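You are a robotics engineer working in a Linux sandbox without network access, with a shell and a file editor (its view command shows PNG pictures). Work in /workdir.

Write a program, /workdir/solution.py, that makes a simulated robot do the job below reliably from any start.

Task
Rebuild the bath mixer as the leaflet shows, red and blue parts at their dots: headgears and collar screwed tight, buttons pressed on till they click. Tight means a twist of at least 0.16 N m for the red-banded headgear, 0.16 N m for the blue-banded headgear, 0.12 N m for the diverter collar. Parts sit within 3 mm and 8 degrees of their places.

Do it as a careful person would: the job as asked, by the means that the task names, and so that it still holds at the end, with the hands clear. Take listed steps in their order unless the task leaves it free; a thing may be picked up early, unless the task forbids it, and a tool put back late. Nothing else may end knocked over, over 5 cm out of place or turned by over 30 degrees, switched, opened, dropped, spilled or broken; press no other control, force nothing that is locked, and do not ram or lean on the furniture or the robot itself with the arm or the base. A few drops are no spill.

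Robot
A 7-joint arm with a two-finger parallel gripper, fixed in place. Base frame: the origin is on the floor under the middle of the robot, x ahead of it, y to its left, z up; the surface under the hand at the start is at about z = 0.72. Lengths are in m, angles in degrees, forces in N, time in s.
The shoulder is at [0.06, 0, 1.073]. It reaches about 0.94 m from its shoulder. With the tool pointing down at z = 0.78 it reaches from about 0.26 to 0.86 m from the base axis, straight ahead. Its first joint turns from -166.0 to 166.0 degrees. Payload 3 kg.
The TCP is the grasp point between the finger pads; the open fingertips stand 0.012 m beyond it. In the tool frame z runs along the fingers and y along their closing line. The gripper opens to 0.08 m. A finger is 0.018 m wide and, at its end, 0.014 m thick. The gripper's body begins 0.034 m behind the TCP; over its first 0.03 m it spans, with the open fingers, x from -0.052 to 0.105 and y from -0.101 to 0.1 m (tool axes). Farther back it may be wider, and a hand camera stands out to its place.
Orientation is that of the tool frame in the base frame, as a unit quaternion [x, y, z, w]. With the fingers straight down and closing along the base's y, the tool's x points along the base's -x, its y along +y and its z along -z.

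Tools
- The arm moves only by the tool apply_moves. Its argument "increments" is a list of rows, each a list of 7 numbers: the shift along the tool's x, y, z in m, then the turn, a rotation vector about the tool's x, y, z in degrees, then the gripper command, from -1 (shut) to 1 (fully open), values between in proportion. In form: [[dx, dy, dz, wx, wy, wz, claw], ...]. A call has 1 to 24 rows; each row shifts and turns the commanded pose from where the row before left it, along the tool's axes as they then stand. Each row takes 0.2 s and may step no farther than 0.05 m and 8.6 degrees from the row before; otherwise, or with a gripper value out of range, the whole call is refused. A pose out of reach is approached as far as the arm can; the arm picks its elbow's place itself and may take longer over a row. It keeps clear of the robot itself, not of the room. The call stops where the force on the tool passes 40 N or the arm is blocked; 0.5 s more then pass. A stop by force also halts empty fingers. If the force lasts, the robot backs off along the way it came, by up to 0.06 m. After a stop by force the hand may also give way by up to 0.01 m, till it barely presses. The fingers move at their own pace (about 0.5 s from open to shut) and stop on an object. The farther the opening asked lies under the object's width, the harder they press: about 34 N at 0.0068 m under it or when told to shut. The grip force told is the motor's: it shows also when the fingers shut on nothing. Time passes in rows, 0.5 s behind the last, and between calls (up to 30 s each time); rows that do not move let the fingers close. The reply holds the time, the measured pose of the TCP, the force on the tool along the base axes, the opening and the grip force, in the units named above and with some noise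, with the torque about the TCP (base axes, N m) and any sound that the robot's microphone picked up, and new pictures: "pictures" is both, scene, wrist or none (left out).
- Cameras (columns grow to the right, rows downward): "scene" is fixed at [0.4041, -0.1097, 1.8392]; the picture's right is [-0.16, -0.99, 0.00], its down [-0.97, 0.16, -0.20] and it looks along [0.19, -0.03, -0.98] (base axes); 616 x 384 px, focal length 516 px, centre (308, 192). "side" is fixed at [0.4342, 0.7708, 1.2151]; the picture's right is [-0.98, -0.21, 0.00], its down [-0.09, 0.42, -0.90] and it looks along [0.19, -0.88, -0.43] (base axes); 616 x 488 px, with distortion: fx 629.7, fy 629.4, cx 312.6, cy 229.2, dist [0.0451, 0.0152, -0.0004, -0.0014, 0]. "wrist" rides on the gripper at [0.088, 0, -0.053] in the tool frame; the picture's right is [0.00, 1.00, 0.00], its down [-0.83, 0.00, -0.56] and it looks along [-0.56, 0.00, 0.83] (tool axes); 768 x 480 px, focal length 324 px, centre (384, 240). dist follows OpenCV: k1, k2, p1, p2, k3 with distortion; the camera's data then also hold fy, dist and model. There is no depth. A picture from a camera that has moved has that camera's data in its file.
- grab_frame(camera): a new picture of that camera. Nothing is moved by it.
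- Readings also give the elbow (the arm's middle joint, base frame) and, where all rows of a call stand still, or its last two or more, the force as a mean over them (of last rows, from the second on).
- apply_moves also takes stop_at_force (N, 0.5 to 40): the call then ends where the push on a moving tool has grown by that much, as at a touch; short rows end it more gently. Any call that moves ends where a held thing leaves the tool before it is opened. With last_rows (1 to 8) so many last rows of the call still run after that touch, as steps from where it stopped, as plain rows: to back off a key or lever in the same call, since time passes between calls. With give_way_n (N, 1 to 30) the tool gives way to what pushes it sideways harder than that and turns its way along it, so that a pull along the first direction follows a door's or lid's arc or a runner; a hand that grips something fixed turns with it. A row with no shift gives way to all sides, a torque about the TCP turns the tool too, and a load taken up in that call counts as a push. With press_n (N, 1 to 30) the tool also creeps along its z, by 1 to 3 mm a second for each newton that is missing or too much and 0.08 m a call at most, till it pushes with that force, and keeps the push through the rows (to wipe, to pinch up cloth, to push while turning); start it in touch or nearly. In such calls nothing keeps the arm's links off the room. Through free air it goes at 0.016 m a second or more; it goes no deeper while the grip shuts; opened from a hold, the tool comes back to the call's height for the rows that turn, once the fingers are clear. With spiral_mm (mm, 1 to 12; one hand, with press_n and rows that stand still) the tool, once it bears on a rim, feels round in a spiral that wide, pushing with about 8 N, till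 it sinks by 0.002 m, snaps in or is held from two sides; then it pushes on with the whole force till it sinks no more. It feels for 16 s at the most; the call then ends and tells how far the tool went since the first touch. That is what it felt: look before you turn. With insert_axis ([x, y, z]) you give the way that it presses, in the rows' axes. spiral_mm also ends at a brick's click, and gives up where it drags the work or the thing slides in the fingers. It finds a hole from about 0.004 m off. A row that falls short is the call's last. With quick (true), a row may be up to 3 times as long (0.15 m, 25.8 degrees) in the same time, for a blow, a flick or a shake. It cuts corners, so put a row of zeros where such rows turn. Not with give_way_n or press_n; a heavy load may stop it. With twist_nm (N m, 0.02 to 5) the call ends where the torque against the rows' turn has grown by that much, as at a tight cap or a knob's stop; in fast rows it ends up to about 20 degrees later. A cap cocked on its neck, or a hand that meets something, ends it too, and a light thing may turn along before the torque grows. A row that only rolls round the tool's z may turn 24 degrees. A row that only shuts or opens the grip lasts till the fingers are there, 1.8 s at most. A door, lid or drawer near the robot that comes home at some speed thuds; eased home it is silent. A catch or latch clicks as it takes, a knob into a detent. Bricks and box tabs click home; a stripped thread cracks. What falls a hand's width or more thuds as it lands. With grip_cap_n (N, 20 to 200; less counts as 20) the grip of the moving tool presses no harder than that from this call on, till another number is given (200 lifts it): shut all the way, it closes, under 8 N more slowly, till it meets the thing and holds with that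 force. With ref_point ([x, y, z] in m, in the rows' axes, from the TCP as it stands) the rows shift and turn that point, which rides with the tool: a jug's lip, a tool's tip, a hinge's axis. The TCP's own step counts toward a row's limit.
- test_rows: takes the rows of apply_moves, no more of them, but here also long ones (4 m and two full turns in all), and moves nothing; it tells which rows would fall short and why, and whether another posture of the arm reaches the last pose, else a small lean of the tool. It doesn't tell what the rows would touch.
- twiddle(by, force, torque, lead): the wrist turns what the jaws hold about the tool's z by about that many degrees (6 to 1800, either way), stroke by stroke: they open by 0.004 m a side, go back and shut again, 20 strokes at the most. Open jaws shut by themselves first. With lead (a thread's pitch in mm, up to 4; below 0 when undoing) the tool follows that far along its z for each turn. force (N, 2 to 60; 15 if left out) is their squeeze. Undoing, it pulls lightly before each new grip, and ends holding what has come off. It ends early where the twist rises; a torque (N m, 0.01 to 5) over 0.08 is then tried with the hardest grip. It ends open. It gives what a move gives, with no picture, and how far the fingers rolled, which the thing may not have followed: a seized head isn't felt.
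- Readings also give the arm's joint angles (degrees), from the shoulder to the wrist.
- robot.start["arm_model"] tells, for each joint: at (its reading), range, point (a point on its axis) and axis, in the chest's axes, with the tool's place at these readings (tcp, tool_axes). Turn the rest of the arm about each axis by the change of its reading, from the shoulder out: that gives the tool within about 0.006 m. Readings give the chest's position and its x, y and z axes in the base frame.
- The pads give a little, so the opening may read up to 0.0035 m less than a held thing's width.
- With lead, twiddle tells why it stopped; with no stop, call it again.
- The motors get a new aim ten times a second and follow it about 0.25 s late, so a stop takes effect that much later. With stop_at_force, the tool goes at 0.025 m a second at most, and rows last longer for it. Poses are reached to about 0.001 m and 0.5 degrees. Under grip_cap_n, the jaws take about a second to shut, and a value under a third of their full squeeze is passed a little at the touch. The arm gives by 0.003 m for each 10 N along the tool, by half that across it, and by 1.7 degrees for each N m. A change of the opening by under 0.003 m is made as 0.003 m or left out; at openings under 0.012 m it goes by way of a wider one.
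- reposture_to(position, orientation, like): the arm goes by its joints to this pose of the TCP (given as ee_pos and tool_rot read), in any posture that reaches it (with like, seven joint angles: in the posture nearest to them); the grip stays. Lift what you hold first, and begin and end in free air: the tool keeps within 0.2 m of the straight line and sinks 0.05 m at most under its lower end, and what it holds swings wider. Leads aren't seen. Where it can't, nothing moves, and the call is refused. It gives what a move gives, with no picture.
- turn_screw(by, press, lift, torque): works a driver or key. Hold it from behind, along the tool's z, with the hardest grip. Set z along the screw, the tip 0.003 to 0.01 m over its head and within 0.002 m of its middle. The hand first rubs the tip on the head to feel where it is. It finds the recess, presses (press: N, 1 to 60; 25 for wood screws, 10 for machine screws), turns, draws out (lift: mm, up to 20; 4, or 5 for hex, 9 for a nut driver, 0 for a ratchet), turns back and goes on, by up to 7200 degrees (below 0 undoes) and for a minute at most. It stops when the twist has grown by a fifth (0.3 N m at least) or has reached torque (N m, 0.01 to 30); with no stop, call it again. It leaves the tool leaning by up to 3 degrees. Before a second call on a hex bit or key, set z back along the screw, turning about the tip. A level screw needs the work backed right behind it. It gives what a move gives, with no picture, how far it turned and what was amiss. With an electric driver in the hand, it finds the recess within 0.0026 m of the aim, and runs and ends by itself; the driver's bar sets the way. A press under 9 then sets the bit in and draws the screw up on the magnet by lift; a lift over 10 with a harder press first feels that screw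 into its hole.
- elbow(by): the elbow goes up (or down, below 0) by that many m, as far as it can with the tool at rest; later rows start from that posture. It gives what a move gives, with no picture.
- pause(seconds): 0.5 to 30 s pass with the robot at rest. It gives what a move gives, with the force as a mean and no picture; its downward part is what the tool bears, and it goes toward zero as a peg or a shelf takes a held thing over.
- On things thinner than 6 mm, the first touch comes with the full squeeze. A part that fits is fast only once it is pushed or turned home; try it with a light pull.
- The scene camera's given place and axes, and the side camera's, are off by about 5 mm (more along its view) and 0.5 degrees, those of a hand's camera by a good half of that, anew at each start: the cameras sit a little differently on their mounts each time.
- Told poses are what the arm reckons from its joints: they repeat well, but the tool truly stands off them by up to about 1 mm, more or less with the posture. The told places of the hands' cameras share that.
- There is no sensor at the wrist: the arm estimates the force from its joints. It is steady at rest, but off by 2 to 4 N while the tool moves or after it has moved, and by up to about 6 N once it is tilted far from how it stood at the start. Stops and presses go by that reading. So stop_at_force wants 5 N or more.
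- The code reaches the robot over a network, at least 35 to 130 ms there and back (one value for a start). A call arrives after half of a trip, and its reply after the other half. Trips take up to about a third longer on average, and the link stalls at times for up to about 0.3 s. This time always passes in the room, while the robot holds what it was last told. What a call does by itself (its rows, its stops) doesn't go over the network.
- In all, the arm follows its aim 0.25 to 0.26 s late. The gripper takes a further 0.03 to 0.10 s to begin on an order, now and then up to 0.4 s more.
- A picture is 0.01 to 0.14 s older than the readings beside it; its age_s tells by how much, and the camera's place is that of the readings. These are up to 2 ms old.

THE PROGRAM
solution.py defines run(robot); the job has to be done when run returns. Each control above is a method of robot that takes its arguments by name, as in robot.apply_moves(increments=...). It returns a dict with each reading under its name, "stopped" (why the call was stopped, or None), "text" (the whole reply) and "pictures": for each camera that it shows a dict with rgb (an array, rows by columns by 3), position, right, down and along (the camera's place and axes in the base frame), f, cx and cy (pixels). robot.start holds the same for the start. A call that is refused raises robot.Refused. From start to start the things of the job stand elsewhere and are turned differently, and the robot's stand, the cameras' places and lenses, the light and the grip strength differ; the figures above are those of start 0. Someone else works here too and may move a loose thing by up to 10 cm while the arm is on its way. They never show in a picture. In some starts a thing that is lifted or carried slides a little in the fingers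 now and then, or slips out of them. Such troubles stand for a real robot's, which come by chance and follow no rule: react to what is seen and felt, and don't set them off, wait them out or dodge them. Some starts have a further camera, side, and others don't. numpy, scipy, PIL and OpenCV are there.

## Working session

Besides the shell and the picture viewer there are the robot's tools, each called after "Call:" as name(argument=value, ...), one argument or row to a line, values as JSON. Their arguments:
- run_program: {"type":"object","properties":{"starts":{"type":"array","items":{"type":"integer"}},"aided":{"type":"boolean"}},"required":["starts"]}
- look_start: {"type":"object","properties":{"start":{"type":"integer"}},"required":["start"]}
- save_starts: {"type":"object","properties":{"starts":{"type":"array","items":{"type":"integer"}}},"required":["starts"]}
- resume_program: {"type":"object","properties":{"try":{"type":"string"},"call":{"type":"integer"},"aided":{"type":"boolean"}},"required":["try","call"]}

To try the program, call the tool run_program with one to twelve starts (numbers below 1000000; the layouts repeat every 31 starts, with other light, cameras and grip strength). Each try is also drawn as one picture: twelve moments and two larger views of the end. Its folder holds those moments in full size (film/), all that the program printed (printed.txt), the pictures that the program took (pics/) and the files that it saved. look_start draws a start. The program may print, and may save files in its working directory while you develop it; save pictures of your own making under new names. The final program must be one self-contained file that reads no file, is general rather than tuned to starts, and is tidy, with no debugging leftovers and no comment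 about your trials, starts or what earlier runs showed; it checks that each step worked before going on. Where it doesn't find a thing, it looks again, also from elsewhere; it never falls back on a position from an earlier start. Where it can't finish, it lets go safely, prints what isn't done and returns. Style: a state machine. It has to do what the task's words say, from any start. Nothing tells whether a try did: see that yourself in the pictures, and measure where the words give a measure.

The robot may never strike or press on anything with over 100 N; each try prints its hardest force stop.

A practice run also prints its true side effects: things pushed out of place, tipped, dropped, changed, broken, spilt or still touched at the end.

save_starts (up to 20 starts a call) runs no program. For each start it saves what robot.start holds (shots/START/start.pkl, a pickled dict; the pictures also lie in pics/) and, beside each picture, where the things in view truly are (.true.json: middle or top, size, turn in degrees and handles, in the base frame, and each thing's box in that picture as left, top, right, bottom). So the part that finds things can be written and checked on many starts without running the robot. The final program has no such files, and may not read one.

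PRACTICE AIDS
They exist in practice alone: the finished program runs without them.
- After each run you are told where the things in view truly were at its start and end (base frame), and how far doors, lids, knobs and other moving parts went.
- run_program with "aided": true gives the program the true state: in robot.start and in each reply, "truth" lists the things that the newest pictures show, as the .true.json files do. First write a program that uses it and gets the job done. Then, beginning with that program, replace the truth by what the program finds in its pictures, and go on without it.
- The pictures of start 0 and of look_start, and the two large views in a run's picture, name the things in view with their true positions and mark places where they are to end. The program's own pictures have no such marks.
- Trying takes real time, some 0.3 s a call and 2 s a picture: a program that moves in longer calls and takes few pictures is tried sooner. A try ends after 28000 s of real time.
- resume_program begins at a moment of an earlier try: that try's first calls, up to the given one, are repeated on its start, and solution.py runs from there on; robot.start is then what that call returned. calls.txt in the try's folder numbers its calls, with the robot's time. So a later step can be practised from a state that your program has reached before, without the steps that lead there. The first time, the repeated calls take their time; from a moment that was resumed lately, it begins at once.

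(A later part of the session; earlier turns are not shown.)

```bash
cd /workdir && for s in 5 9; do echo == $s; grep -A40 '^MEASURE hot ring' runs/019_start$s/trace.txt | cut -c1-150 | head -16; done; echo; grep -h -A14 '^TIGHTEN' runs/019_start{4,17}/trace.txt | grep -v '^CHECK\|pin\|>>>\|NEXT\|SURVEY\|MEASURE\|PICK\|tool\|gripped' | cut -c1-130; grep -B6 -A8 -i 'F \[.*[2-4][0-9]\.[0-9]\]\|limit\|40 N' runs/019_start28/trace.txt | cut -c1-150 | head -40
```

```text
== 5
MEASURE hot ring t 321.3
    pin #50 0.94 moved [-0.   0.  -0.9] z 11.1 lean 0.0 yaw 0.0 err [ 1.  -0.5 -0.6] tilt 0 yaw -48.0
PICK hot ring t 330.2
    tool wrist -2 room 14.2
    gripped [0.2 0.  9.7] w 34.6 g 21.0
CARRY hot ring t 344.3
    tool wrist 50 room 3.2
    held #53 0.64 [0.2 0.  9.7] lean 0.3 w 34.6 err [-0.1 -1.  -0.2] tilt 0 yaw -11.0
    goal-seat [-0.1 -0.   0. ] F [0.3, 0.8, 1.3]
INSERT hot ring t 349.2
    held #54 0.64 [0.2 0.  9.7] lean 0.3 w 34.6 err [ 0.1 -0.7 -1.2] tilt 0 yaw -11.0
    goal-seat [0.  0.3 0. ] F [-1.0, 1.1, 0.0]
PUT_DOWN hot ring t 408.9
GIVE_UP hot ring t 408.9
PARK hot ring t 411.6
>>> Not done: hot ring, cold ring, hot headgear, cold headgear, hot shroud, cold shroud, hot handle, cold handle, hot button, cold button.
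== 9
MEASURE hot ring t 326.2
    pin #49 0.94 moved [-0.2  0.  -0.5] z 11.5 lean 0.0 yaw 0.0 err [-0.2  0.  -0.2] tilt 0 yaw -90.0
PICK hot ring t 335.4
    tool wrist -1 room 16.8
    gripped [-0.4  0.   9.1] w 33.8 g 38.6
CARRY hot ring t 350.4
    tool wrist 48 room 3.3
    held #52 0.66 [-0.4  0.   9.1] lean 0.4 w 33.8 err [-0.4 -1.1 -0.1] tilt 1 yaw -49.0
    goal-seat [-0.4  0.2  0. ] F [0.1, 2.4, 1.1]
INSERT hot ring t 355.4
    held #53 0.65 [-0.4  0.   9.1] lean 0.4 w 33.8 err [ 0.4 -0.6  0. ] tilt 1 yaw -49.0
    stop in row 3: the force on the tool ch  F [-1.4, 1.3, 1.2] T 0.16 wrist 48 w 33.5 z 0.808 foot 78.6
    goal-seat [-0.6  0.1  0. ] F [-0.1, 2.1, -1.7]
PUT_DOWN hot ring t 420.6
GIVE_UP hot ring t 420.6
PARK hot ring t 423.4

TIGHTEN diverter collar t 206.9
    take wrist 21 w 31.2 F [-2.0, 1.0, 0.5]
    take wrist 81 w 31.2 F [1.8, 2.4, 0.5]
    stop in row 6: the torque grew by the a  F [-1.0, 0.9, 1.1] T 0.03 wrist 70 w 31.2 z 0.8162 
    take wrist 70 w 31.2 F [0.0, 1.5, -0.1]
    stop in row 3: the torque grew by the a  F [0.5, 1.5, 0.3] T 0.03 wrist 69 w 31.2 z 0.8165 
--
TIGHTEN hot headgear t 561.7
    take wrist 20 w 23.4 F [-1.3, 1.5, 1.7]
    take wrist 80 w 23.4 F [-1.3, 0.2, 1.4]
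    stop in row 11: the torque grew by the   F [-2.6, -0.2, 1.9] T -0.17 wrist 57 w 23.4 z 0.8228 
    take wrist 57 w 23.4 F [0.5, 0.9, 2.2]
    stop in row 4: the torque grew by the a  F [-0.4, 2.1, -2.0] T -0.04 wrist 55 w 23.4 z 0.8242 
--
TIGHTEN cold headgear t 703.4
    take wrist 20 w 23.4 F [-1.2, 1.5, 0.8]
    take wrist 81 w 23.4 F [-0.7, 0.7, -0.4]
    stop in row 8: the torque grew by the a  F [0.4, 1.7, 1.0] T -0.16 wrist 63 w 23.4 z 0.824 
    take wrist 63 w 23.4 F [-1.8, 0.2, 1.9]
    stop in row 3: the torque grew by the a  F [0.0, 1.5, 0.8] T 0.14 wrist 62 w 23.4 z 0.8241 
--
TIGHTEN diverter collar t 212.9
    take wrist 21 w 30.5 F [-2.0, 2.6, 0.6]
    stop in row 6: the torque grew by the a  F [-0.2, 1.1, 1.3] T 0.05 wrist 10 w 30.5 z 0.8174 
    take wrist 10 w 30.5 F [-0.8, 0.7, 1.3]
    stop in row 4: the torque grew by the a  F [-1.3, -0.4, 1.0] T -0.02 wrist 9 w 30.5 z 0.8173 
--
TIGHTEN hot headgear t 557.5
    take wrist 21 w 25.8 F [-0.8, 1.9, 1.5]
    take wrist 81 w 23.5 F [-1.8, 0.3, 1.6]
    stop in row 7: the torque grew by the a  F [-0.4, -1.1, 1.4] T 0.14 wrist 66 w 23.5 z 0.8242 
    take wrist 66 w 23.5 F [1.2, -0.7, 1.7]
    stop in row 3: the torque grew by the a  F [-0.1, -0.4, 1.1] T 0.16 wrist 66 w 23.5 z 0.8244 
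--
TIGHTEN cold headgear t 694.7
    take wrist 21 w 23.5 F [0.4, 0.0, 0.8]
    take wrist 81 w 23.5 F [-3.9, 1.5, 2.1]
    stop in row 8: the torque grew by the a  F [-0.7, 0.6, 1.2] T -0.04 wrist 64 w 23.5 z 0.8243 
    take wrist 64 w 23.5 F [-2.5, 0.8, 1.3]
    stop in row 3: the torque grew by the a  F [-1.0, 0.2, 1.3] T 0.01 wrist 63 w 23.5 z 0.8244 
```

```bash
cd /workdir && grep -n 'stop\|^INSERT\|^PRESS' runs/019_start28/trace.txt | grep -v 'torque grew' | cut -c1-140; grep -c . runs/019_start13/calls.txt; awk '$2>68 && $2<80' runs/019_start13/calls.txt | cut -c1-120; grep -h gripped runs/019_start{4,5,9,17,28}/trace.txt | awk '{print $NF}' | tr '\n' ' '; grep -B3 -A3 '^SURVEY' runs/019_start4/trace.txt | grep -A4 '^PICK' | cut -c1-140 | head -12
```

```text
15:INSERT diverter piston t 64.8
32:INSERT diverter collar t 116.5
60:INSERT hot jumper t 250.3
83:INSERT cold jumper t 333.8
100:INSERT hot ring t 386.3
117:INSERT cold ring t 439.0
119:    stop in row 13: the force on the tool p  F [-1.9, -0.8, -0.2] T 0.04 wrist -51 w 34.1 z 0.8075 foot 76.4
135:INSERT hot headgear t 490.4
137:    stop in row 11: the force on the tool c  F [-1.6, -0.4, -1.0] T 0.14 wrist 42 w 17.1 z 0.8345 foot 81.0
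165:INSERT cold headgear t 622.6
167:    stop in row 12: the force on the tool c  F [-1.5, -1.0, -0.6] T 0.11 wrist 39 w 17.1 z 0.8346 foot 80.9
195:INSERT hot shroud t 761.4
212:INSERT cold shroud t 818.6
229:INSERT hot handle t 875.3
246:INSERT cold handle t 925.4
263:INSERT hot button t 975.5
265:    stop  snap F [-2.0, -0.9, -1.5] T 0.16 wrist 32 w 35.7 z 0.8643 
281:INSERT cold button t 1022.9
283:    stop  snap F [-1.4, -0.7, -0.3] T 0.06 wrist -31 w 35.7 z 0.8642 
106
42 68.9 s apply_moves
43 69.7 s apply_moves
44 70.8 s apply_moves
45 71.6 s apply_moves
46 72.4 s apply_moves
47 73.2 s apply_moves
48 75.6 s apply_moves
49 76.4 s apply_moves
50 77.2 s apply_moves
51 78.0 s apply_moves
31.9 31.6 32.3 32.1 32.7 31.9 32.5 31.7 32.1 32.1 31.4 31.9 32.0 32.0 21.0 21.0 20.7 20.8 21.0 37.6 37.9 37.8 38.4 38.6 30.7 30.8 30.4 31.0 30.8 30.5 30.8 31.0 31.1 30.5 30.8 31.8 31.4 31.0 35.2 35.1 34.9 34.7 35.1 35.6 35.2 35.1 35.5 35.4 34.7 35.6 34.8 34.8 PICK diverter piston t 75.9
--
    pin #21 0.61 moved [0.9 1.5 0.6] z 70.6 lean 0.0 yaw 0.0 err [-0.1  1.  -0.4] tilt 3 yaw -62.0
>>> The diverter piston is fitted.
NEXT_PART diverter piston t 111.2
--
PICK diverter collar t 123.1
--
    pin #30 0.58 moved [ 0.1 -0.  -0.2] z 81.9 lean 0.0 yaw 0.0 err [-0.5  0.4 -0.1] tilt 0 yaw 35.0
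>>> The diverter collar is fitted.
NEXT_PART diverter collar t 243.8
--
```

```bash
cd /workdir && ls && wc -l src/*.py dev/*.py && cat build.sh
```

```text
build.sh
dev
pics
runs
shots
solution.py
src
start0
tmp
    95 src/a_head.py
    89 src/b_picture.py
   203 src/c_shapes.py
   119 src/d_things.py
   161 src/e_find.py
   203 src/f_arm.py
   406 src/g_job.py
    24 dev/ba.py
    51 dev/ba2.py
    51 dev/base.py
    70 dev/base2.py
    15 dev/cal.py
     6 dev/col.py
    25 dev/col2.py
    16 dev/det.py
    16 dev/det2.py
    26 dev/ex1.py
    32 dev/ex2.py
    27 dev/ex3.py
    25 dev/ex4.py
    39 dev/ex5.py
    71 dev/ex6.py
    71 dev/ex7.py
    22 dev/hand.py
    12 dev/inhand_pics.py
    21 dev/lay.py
    10 dev/lg.py
    37 dev/lib.py
    13 dev/lm.py
     8 dev/mont.py
    18 dev/parts.py
    15 dev/pm.py
    45 dev/prof.py
     9 dev/sh.py
    14 dev/top.py
     8 dev/truth.py
     9 dev/v.py
    38 dev/vis0.py
    19 dev/watch.py
    64 dev/z_dev.py
  2203 total
#!/bin/bash
# ./build.sh            -> final program;  ./build.sh dev [hook.py] -> with the development harness
cd /workdir
if [ "$1" = dev ]; then cat src/*.py dev/z_dev.py $2 > solution.py; else cat src/*.py > solution.py; fi
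python3 -m py_compile solution.py && rm -rf __pycache__ && wc -l solution.py
```

```bash
cd /workdir && cat src/a_head.py src/b_picture.py src/c_shapes.py src/d_things.py
```

```text
"""Rebuilds the bath mixer with one arm and its wrist camera.

Lengths are in metres and angles in degrees; the outlines of the parts are listed in millimetres.
"""
from collections import Counter
from dataclasses import dataclass
from enum import Enum, auto
from functools import cached_property
from itertools import product

import cv2
import numpy as np
from scipy.optimize import least_squares
from scipy.spatial.transform import Rotation

MM = 0.001
UP = np.array([0.0, 0.0, 1.0])
ZERO = np.zeros(3)
TABLE = 0.72


def unit(v):
    return v / np.maximum(np.linalg.norm(v, axis=-1, keepdims=True), 1e-12)


def wrap(angle, period=360.0):
    return (angle + period / 2) % period - period / 2


def bearing(v):
    return float(np.degrees(np.arctan2(v[1], v[0])))


def heading(angle):
    return np.array([np.cos(np.radians(angle)), np.sin(np.radians(angle)), 0.0])


def turned(axis, angle):
    return Rotation.from_euler(axis, angle, degrees=True)


def gap(a, b):
    """Distance between two points as seen from above."""
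    return float(np.hypot(a[0] - b[0], a[1] - b[1]))


def at_height(p, z):
    return np.array([p[0], p[1], z])


class Pose:
    """A place and a turn. For a part, the place is the middle of its foot."""

    def __init__(self, place, turn=None):
        self.place = np.array(place, float)
        self.turn = Rotation.identity() if turn is None else turn
        self.matrix = self.turn.as_matrix()

    def apply(self, points):
        return self.place + np.asarray(points) @ self.matrix.T

    def undo(self, points):
        return (points - self.place) @ self.matrix

    def times(self, other):
        return Pose(self.apply(other.place), self.turn * other.turn)

    def inverse(self):
        return Pose(self.undo(ZERO), self.turn.inv())

    def shifted(self, shift):
        return Pose(self.place + shift, self.turn)

    def spun(self, angle):
        """Turned about its own axis."""
        return Pose(self.place, self.turn * turned("z", angle))

    def at(self, z):
        return Pose(at_height(self.place, z), self.turn)

    @property
    def axis(self):
        return self.matrix[:, 2]

    @property
    def lean(self):
        return float(np.degrees(np.arccos(np.clip(self.axis[2], -1, 1))))

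    @property
    def yaw(self):
        return bearing(self.matrix[:, 1]) - 90


def tool_pose(reply):
    return Pose(reply["ee_pos"], Rotation.from_quat(reply["tool_rot"]))


# ---------------------------------------------------------------- pictures

MOUNT_DOUBT = np.r_[[4 * MM] * 3, np.radians([0.4] * 3)]


class Picture:
    """A wrist picture with the camera and the hand as they stood."""

    def __init__(self, reply, mount):
        shot = reply["pictures"]["wrist"]
        self.rgb = np.asarray(shot["rgb"])
        self.focal = shot["f"]
        self.centre = np.array([shot["cx"], shot["cy"]]) - 0.5
        self.told_eye = np.array(shot["position"], float)
        self.told_axes = Rotation.from_matrix(np.stack([shot["right"], shot["down"], shot["along"]], 1)).as_matrix()
        self.tool = tool_pose(reply)
        self.fingers = [(box, self.tool) for box in finger_boxes(reply["width"])]
        self.set_mount(mount)

    def set_mount(self, mount):
        """Corrects the told camera by a shift and a small turn, both in its own axes."""
        self.eye = self.told_eye + self.told_axes @ mount[:3]
        self.axes = self.told_axes @ Rotation.from_rotvec(mount[3:6]).as_matrix()

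    def project(self, points):
        q = (points - self.eye) @ self.axes
        return q[..., :2] / np.maximum(q[..., 2:], 1e-3) * self.focal + self.centre

    def on_level(self, pixels, z):
        """Where the rays through the pixels meet the level z."""
        flat = (np.asarray(pixels, float) - self.centre) / self.focal
        rays = np.concatenate([flat, np.ones_like(flat[..., :1])], -1) @ self.axes.T
        return self.eye + rays * ((z - self.eye[2]) / np.minimum(rays[..., 2:], -1e-3))

    def sees(self, points, screens=()):
        """Which points are in the frame, and hidden neither by a finger nor by one of the screens."""
        pixels = self.project(points)
        seen = np.all((pixels > 4) & (pixels < np.array(self.rgb.shape[1::-1]) - 5), -1)
        for solid, pose in self.fingers + list(screens):
            if seen.any():
                seen[seen] = ~solid.hides(pose.undo(points[seen]), pose.undo(self.eye))
        return seen

    @cached_property
    def smooth(self):
        return cv2.GaussianBlur(self.rgb.astype(np.float32), (0, 0), 0.7)

    @cached_property
    def grain(self):
        """The direction of the edge at each pixel, as the cosine and sine of twice its normal's angle."""
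        gx, gy = (cv2.Sobel(self.smooth, cv2.CV_32F, *order, scale=0.125) for order in ((1, 0), (0, 1)))
        xx, yy, xy = (gx * gx).sum(2), (gy * gy).sum(2), (gx * gy).sum(2)
        return np.dstack([xx - yy, 2 * xy]) / (xx + yy + 40.0)[..., None]

    @cached_property
    def broad_grain(self):
        return cv2.GaussianBlur(self.grain, (0, 0), 1.8)

    @cached_property
    def paints(self):
        """A mask for each paint, told apart by the log ratios of red and of blue to green."""
        light = np.log(self.smooth + 6.0)
        red, blue = light[..., 0] - light[..., 1], light[..., 2] - light[..., 1]
        masks = {"red": (red > 0.45) & (red + blue > 0.35),
                 "blue": (red < -0.1) & (blue - red > 0.45),
                 "orange": (red > 0.33) & (blue < -0.36) & (red + blue < 0.35),
                 "brass": (red < 0.45) & (blue < -0.52),
                 "green": (red < -0.14) & (blue < -0.1) & (blue > -0.55),
                 "grey": (np.abs(red) < 0.14) & (np.abs(blue) < 0.18) & (light[..., 1] > 4.0)}
        return {name: mask.astype(np.uint8) for name, mask in masks.items()}

    def edges_near(self, pixels, normals, reach):
        """The strongest edge along each normal: its offset in pixels and whether there is one."""
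        steps = np.arange(-reach - 1, reach + 1.01, 0.5)
        line = (pixels[:, None] + normals[:, None] * steps[:, None]).astype(np.float32)
        profile = cv2.remap(self.smooth, line, None, cv2.INTER_CUBIC, borderMode=cv2.BORDER_REPLICATE)
        slope = np.linalg.norm(profile[:, 2:] - profile[:, :-2], axis=2)
        best, rows = np.argmax(slope[:, 1:-1], 1) + 1, np.arange(len(slope))
        before, peak, after = slope[rows, best - 1], slope[rows, best], slope[rows, best + 1]
        offset = steps[best + 1] + 0.25 * (before - after) / np.minimum(before - 2 * peak + after, -1e-6)
        return offset, (peak >= before) & (peak >= after) & (peak > 7)


def sample(image, pixels):
    flat = pixels.reshape(-1, pixels.shape[-2], 2).astype(np.float32)
    values = cv2.remap(image, flat, None, cv2.INTER_LINEAR, borderMode=cv2.BORDER_CONSTANT)
    return values.reshape(pixels.shape[:-1] + image.shape[2:])


# ---------------------------------------------------------------- shapes and their fit to pictures

class Box:
    """A block between two corners."""

    def __init__(self, one, other):
        self.low, self.high = np.minimum(one, other) * MM, np.maximum(one, other) * MM

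    def hides(self, points, eye):
        way = np.where(np.abs(points - eye) < 1e-9, 1e-9, points - eye)
        a, b = (self.low - eye) / way, (self.high - eye) / way
        enter, leave = np.minimum(a, b).max(-1), np.maximum(a, b).min(-1)
        return (enter < leave) & (enter < 1)

    def distance(self, points):
        """How far the points are outside the block; below 0 inside it."""
        beyond = np.maximum(self.low - points, points - self.high)
        return np.linalg.norm(np.maximum(beyond, 0), axis=-1) + np.minimum(beyond.max(-1), 0)

    @cached_property
    def cloud(self):
        """Points on the block's faces."""
        counts = np.ceil((self.high - self.low) / (6 * MM)).astype(int) + 1
        points = np.stack(np.meshgrid(*map(np.linspace, self.low, self.high, counts)), -1).reshape(-1, 3)
        return points[self.distance(points) > -1e-6]


class Lathe:
    """A turned solid. Its section runs up the outside; each corner is (radius, height, marks, paint).

    The mark "o" says that the corner shows as a rim, "|" that the face after it shows its flanks.
    """
    CELL = 0.25 * MM
    MARCH = np.cumsum(np.linspace(0.9, 4.5, 24)) * MM

    def __init__(self, *corners):
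        self.corners = [(c[0] * MM, c[1] * MM, *(c[2:] + ("", ""))[:2]) for c in corners]
        self.section = np.array([c[:2] for c in self.corners])
        self.radius, self.height = self.section.max(0)
        cells = np.round(self.section / self.CELL).astype(np.int32)
        solid = cv2.fillPoly(np.zeros(cells.max(0)[::-1] + 2, np.uint8), [cells], 1)
        solid = cv2.erode(solid, np.ones((3, 3), np.uint8))
        solid[0] = 0
        self.solid = solid > 0

    def faces(self):
        return zip(self.corners, self.corners[1:])

    def hides(self, points, eye):
        steps = points[:, None] + unit(eye - points)[:, None] * self.MARCH[:, None]
        column = np.minimum(np.hypot(steps[..., 0], steps[..., 1]) / self.CELL + 0.5, self.solid.shape[1] - 1)
        row = np.clip(steps[..., 2] / self.CELL + 0.5, 0, self.solid.shape[0] - 1)
        return self.solid[row.astype(int), column.astype(int)].any(1)

    def contour(self, eye, spacing):
        """Points on the rims and flanks, and the lines' directions there."""
        points, directions = [np.zeros((0, 3))], [np.zeros((0, 3))]
        for radius, z, marks, _ in self.corners:
            if "o" in marks:
                spokes = spokes_for(radius, spacing)
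                points.append(radius * spokes + z * UP)
                directions.append(np.cross(UP, spokes))
        for (r0, z0, marks, _), (r1, z1, _, _) in self.faces():
            if "|" in marks:
                cosine = (r0 + (r1 - r0) / (z1 - z0) * (eye[2] - z0)) / max(np.hypot(eye[0], eye[1]), 1e-6)
                count = max(1, round((z1 - z0) / spacing))
                for side in (1, -1) if abs(cosine) < 0.95 else ():
                    spoke = heading(bearing(eye) + side * np.degrees(np.arccos(cosine)))
                    low, high = r0 * spoke + z0 * UP, r1 * spoke + z1 * UP
                    points.append(low + np.outer((np.arange(count) + 0.5) / count, high - low))
                    directions.append(np.tile(unit(high - low), (count, 1)))
        return np.vstack(points), np.vstack(directions)

    def patches(self, spacing):
        """Points on each face, with the face's paint."""
        for (r0, z0, _, paint), (r1, z1, _, _) in self.faces():
            count = max(1, round(np.hypot(r1 - r0, z1 - z0) / spacing))
            for share in (np.arange(count) + 0.5) / count:
                radius = r0 + share * (r1 - r0)
                yield paint, radius * spokes_for(radius, spacing) + (z0 + share * (z1 - z0)) * UP

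    @cached_property
    def cloud(self):
        return np.vstack([points for _, points in self.patches(4 * MM)])


def spokes_for(radius, spacing):
    angles = np.linspace(0, 2 * np.pi, max(6, int(2 * np.pi * radius / spacing)), endpoint=False)
    return np.stack([np.cos(angles), np.sin(angles), 0 * angles], 1)


class Model:
    """Turned solids that are fixed to each other, each with its pose."""

    def __init__(self, *pieces):
        self.pieces = [piece if isinstance(piece, tuple) else (piece, Pose(ZERO)) for piece in pieces]

    def placed(self, pose):
        return [(lathe, pose.times(own)) for lathe, own in self.pieces]

    def contour(self, picture, pose, screens=(), spacing=1.5 * MM):
        """The contour points that the picture shows, and the contour's normals in the picture."""
        points, directions = [], []
        for lathe, own in self.placed(pose):
            p, d = lathe.contour(own.undo(picture.eye), spacing)
            points.append(own.apply(p))
            directions.append(own.turn.apply(d))
        points, directions = np.vstack(points), np.vstack(directions)
        seen = picture.sees(points, [*self.placed(pose), *screens])
        points, directions = points[seen], directions[seen]
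        along = unit(picture.project(points + 1e-4 * directions) - picture.project(points))
        return points, along[:, ::-1] * [-1, 1]

    def match(self, picture, pose, shifts, screens=(), broad=False):
        """How well the picture shows the model, up to 1, for each shift of the pose; None if it is out of sight."""
        points, normals = self.contour(picture, pose, screens, 2 * MM)
        if len(points) < 15:
            return None
        doubled = np.stack([normals[:, 0] ** 2 - normals[:, 1] ** 2, 2 * normals[:, 0] * normals[:, 1]], 1)
        grain = sample(picture.broad_grain if broad else picture.grain, picture.project(points + shifts[:, None]))
        scores = (grain * doubled).sum(2).mean(1)
        shares = []
        for paint, own in self.patches.items():
            points = pose.apply(own)
            points = points[picture.sees(points, [*self.placed(pose), *screens])]
            if len(points) >= 5:
                shares.append(sample(picture.paints[paint], picture.project(points + shifts[:, None])).mean(1))
        return scores - (0.6 * np.maximum(0.7 - np.mean(shares, 0), 0) if shares else 0)

    def in_sight(self, picture, pose, screens):
        """The share of the contour that the screens leave in sight."""
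        return len(self.contour(picture, pose, screens, 3 * MM)[0]) / max(len(self.contour(picture, pose, (), 3 * MM)[0]), 1)

    def score(self, pictures, pose, screens=()):
        """The mean match of the pictures that have the model in sight."""
        scores = [self.match(picture, pose, np.zeros((1, 3)), screens) for picture in pictures]
        scores = [score[0] for score in scores if score is not None]
        return float(np.mean(scores)) if scores else -1.0

    @cached_property
    def patches(self):
        found = {}
        for lathe, own in self.pieces:
            for paint, points in lathe.patches(3 * MM):
                found.setdefault(paint, []).append(own.apply(points))
        return {paint: np.vstack(points) for paint, points in found.items() if paint}


def lattice(spans, step):
    """Shifts that fill a box, given by its half widths."""
    axes = [np.arange(-round(span / step), round(span / step) + 1) * step for span in spans]
    return np.stack(np.meshgrid(*axes), -1).reshape(-1, 3)


def best_shift(pictures, model, pose, shifts, screens=(), broad=False):
    """The score and the pose of the shift that matches best."""
    scores = [model.match(picture, pose, shifts, screens, broad) for picture in pictures]
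    scores = [score for score in scores if score is not None]
    if not scores:
        return -1.0, pose
    mean = np.mean(scores, 0)
    return float(mean.max()), Pose(pose.place + shifts[np.argmax(mean)], pose.turn)


def refine(pictures, model, pose, doubt, screens=(), reaches=(3, 2, 1.5), axes=None, mount=None):
    """Fits the model's contour to the edges in the pictures.

    doubt: how far the pose may be off, three shifts and three turns in the given axes (0: not at all).
    With a mount given, the camera's mount error is fitted too, in place.
    """
    axes = Rotation.identity() if axes is None else axes
    scale = np.r_[doubt[:3], np.radians(doubt[3:]), MOUNT_DOUBT if mount is not None else []]
    free = scale > 0
    values = np.r_[np.zeros(6), mount if mount is not None else []]

    def posed(x):
        values[free] = x * scale[free]
        if mount is not None:
            mount[:] = values[6:]
            for picture in pictures:
                picture.set_mount(mount)
        return Pose(pose.place + axes.apply(values[:3]), Rotation.from_rotvec(axes.apply(values[3:6])) * pose.turn)

    def errors(x):
        now = posed(x)
        off = np.concatenate([((picture.project(now.apply(own)) - found) * normals).sum(1)
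                              for picture, own, found, normals in pairs]) / 0.5
        return np.r_[np.sign(off) * np.sqrt(np.log1p(off ** 2)) * 0.5, x]

    x = values[free] / scale[free]
    for reach in reaches:
        now, pairs = posed(x), []
        for picture in pictures:
            points, normals = model.contour(picture, now, screens)
            if len(points):
                pixels = picture.project(points)
                offset, good = picture.edges_near(pixels, normals, reach)
                pairs.append((picture, now.undo(points)[good], (pixels + normals * offset[:, None])[good], normals[good]))
        if pairs:
            x = least_squares(errors, x, diff_step=None, max_nfev=12, xtol=1e-3, ftol=1e-4).x
    return posed(x)


# ---------------------------------------------------------------- the mixer and its parts

TAP_PITCH = 0.09
THREAD_PITCH = 0.0015
DOT_PLACES = {"red": np.array([-0.047, TAP_PITCH, 0.0302]), "blue": np.array([-0.047, -TAP_PITCH, 0.0302])}
DOT = Lathe((0, 0), (8.8, 0, "o"), (0, 0.1))
TAP = Lathe((0, 30), (22.4, 30), (22.4, 74.4, "o"), (12.8, 74.4), (12.8, 79.4, "o"), (10.5, 79.4, "o"), (10.5, 68), (0, 68))
NECK = Lathe((0, 30), (12.5, 30), (12.5, 91.7, "o"), (8.8, 91.7, "o"), (8.8, 70), (0, 70))
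BODY = Model(NECK, *[(TAP, Pose(np.array([0, side * TAP_PITCH, 0]))) for side in (1, -1)],
             *[(DOT, Pose(place)) for place in DOT_PLACES.values()])

BOARD = Box((-65, -135, 0), (45, 135, 29))
PIPES = [Box((-13, -66, 45), (13, 66, 72)), Box((-106, -11, 45), (-14, 11, 76))]
TRAY_WALLS = [Box((side * 107, -120, 0), (side * 110, 120, 16)) for side in (1, -1)]
TRAY_WALLS += [Box((-110, side * 117, 0), (110, side * 120, 16)) for side in (1, -1)]
BEHIND_TRAY = Box((155, -200, 60), (156, 200, 240))
TRAY_SIZE = np.array([0.22, 0.24])
TRAY_FLOOR = 0.004
TRAY_RIM = 0.016
RING_POST = 0.012

PISTON = Lathe((0, 0), (8, 0.8, "o|", "brass"), (8, 18.8, "o"), (6.5, 20), (5.5, 20, "|"), (5.5, 34), (6, 34, "o|", "grey"),
               (6, 44, "", "grey"), (4, 46, "o", "grey"), (0, 46))
COLLAR = Lathe((12.5, 0), (16, 0, "o|"), (16, 10), (15.8, 11.6, "o"), (14, 14, "o", "grey"), (6.4, 14, "o"), (6.4, 11),
               (12.5, 11))
JUMPER = Lathe((0, 0), (9.1, 0.2, "o"), (9.1, 3), (9.5, 3.1, "o|"), (9.5, 6, "o"), (8.2, 7, "", "brass"), (4.7, 7, "|", "brass"),
               (4.8, 25.8, "o"), (3.9, 27, "o", "brass"), (0, 27))
RING = Lathe((13.3, 0, "o"), (17.5, 0, "o|", "orange"), (17.6, 4.5, "o", "orange"), (13.2, 4.5, "o"))
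SHROUD = Lathe((20.5, 0), (22.1, 0, "o|"), (22, 18, "|"), (20, 25, "|"), (16, 31), (11.9, 33.9, "o|"), (12, 37, "o", "grey"),
               (4.9, 37, "o"), (4.9, 33), (20.5, 18))
HUB = Lathe((4.9, 0), (11, 1, "o|"), (10.9, 15, "o"), (10, 15.9, "o", "grey"), (5.8, 16, "o"), (4.9, 14.8, "o"))
SPOKE = Lathe((0, 10), (4, 10, "|"), (3.2, 19, "|"), (5, 24, "|"), (5, 28), (3, 29.5), (0, 29.5))
HANDLE = Model(HUB, *[(SPOKE, Pose(0.008 * UP, turned("z", angle) * turned("y", 90))) for angle in (0, 90, 180, 270)])


def headgear(colour):
    return Lathe((0, 0), (10, 0), (10, 4), (16.4, 4.7, "o|"), (16.4, 6, "", "brass"), (12.5, 6, "", "brass"), (12.5, 20),
                 (9, 20, "o|", colour), (9.1, 30.1, "o"), (8, 31, "", colour), (4.3, 31, "o|", "brass"), (4.5, 58.5, "o"),
                 (3.3, 59.8, "o"), (0, 60))


def button(colour):
    return Lathe((0, 0), (10.2, 0.2, "o|", colour), (10, 10.2, "o", colour), (8, 11.5, "", colour), (0, 12))


FINGERTIPS = 0.012


def finger_boxes(opening):
    """The two fingers in the tool's axes; they flare outwards above their pads."""
    inner = opening / 2 / MM
    steps = [(9.5, 0.5, 14.5, 12, -8), (11, 3, 22, -8, -20), (12, 8, 30, -20, -34)]
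    return [Box((-x, side * (inner + near), low), (x, side * (inner + far), high))
            for x, near, far, low, high in steps for side in (1, -1)]


HAND = [Box((-21, -102, -34), (21, 102, -60)), Box((-32, -104, -60), (32, 104, -110)),
        Box((-53, -20, -47), (-30, 20, -92)), Box((68, -20, -44), (120, 20, -92)), Box((-50, -50, -100), (50, 50, -250))]


@dataclass(eq=False)
class Part:
    """A part of the mixer. Its heights on the body are those of its foot over the table."""
    kind: str
    model: Model
    side: int           # where it goes: 1 the hot tap, 0 the middle, -1 the cold tap
    tray: int           # the side of the tray that it comes in
    paint: str          # the paint by which it is spotted
    paint_at: float     # that paint's height over the foot
    tips: float         # the fingertips' height over the foot when it is carried
    width: float        # the opening of that grip
    catch: float        # the lowest height at which it can catch on an edge
    rest: float         # where lowering it ends
    seat: float         # where it sits in the end
    twist: float = 0.0  # the twist that screws it tight, in N m
    pose: Pose = None   # where it was last seen
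    fitted: bool = False

    @property
    def name(self):
        return {1: "hot ", 0: "diverter ", -1: "cold "}[self.side] + self.kind

    @property
    def lathe(self):
        return self.model.pieces[0][0]

    @property
    def radius(self):
        return SPOKE.height if self.kind == "handle" else self.lathe.radius

    @property
    def period(self):
        """The step between the turns about its axis at which it can be gripped and fitted."""
        return 90 if self.kind == "handle" else 10

    def in_hand(self, tips=None):
        """Its pose in the tool's axes when it is gripped from above; a handle is taken between its spokes."""
        turn = turned("y", 180) * turned("z", 45 if self.kind == "handle" else 0)
        return Pose(((self.tips if tips is None else tips) + FINGERTIPS) * UP, turn)


def leaflet_parts():
    """The parts in the order of the leaflet."""
    def part(kind, shape, side, tray, paint, *sizes, twist=0.0):
        model = shape if isinstance(shape, Model) else Model(shape)
        return Part(kind, model, side, tray, paint, *(size * MM for size in sizes), twist)

    taps = ((1, "red"), (-1, "blue"))
    return [part("piston", PISTON, 0, 1, "grey", 42, 31, 11, 80, 70, 70),
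            part("collar", COLLAR, 0, -1, "grey", 14, 2.5, 31, 92, 87, 82, twist=0.2),
            *[part("jumper", JUMPER, side, side, "brass", 12, 15, 9, 80, 68, 68) for side, _ in taps],
            *[part("ring", RING, side, side, "orange", 4, -1.5, 34.3, 80, 76, 74.7) for side, _ in taps],
            *[part("headgear", headgear(colour), side, side, colour, 27, 22, 17, 88, 80, 76, twist=0.38)
              for side, colour in taps],
            *[part("shroud", SHROUD, side, side, "grey", 37, 9, 43, 92, 83, 75) for side, _ in taps],
            *[part("handle", HANDLE, side, side, "grey", 16, 2.5, 31.3, 120, 112, 112) for side, _ in taps],
            *[part("button", button(colour), side, side, colour, 9, 2.5, 19.5, 134, 130, 129) for side, colour in taps]]
```

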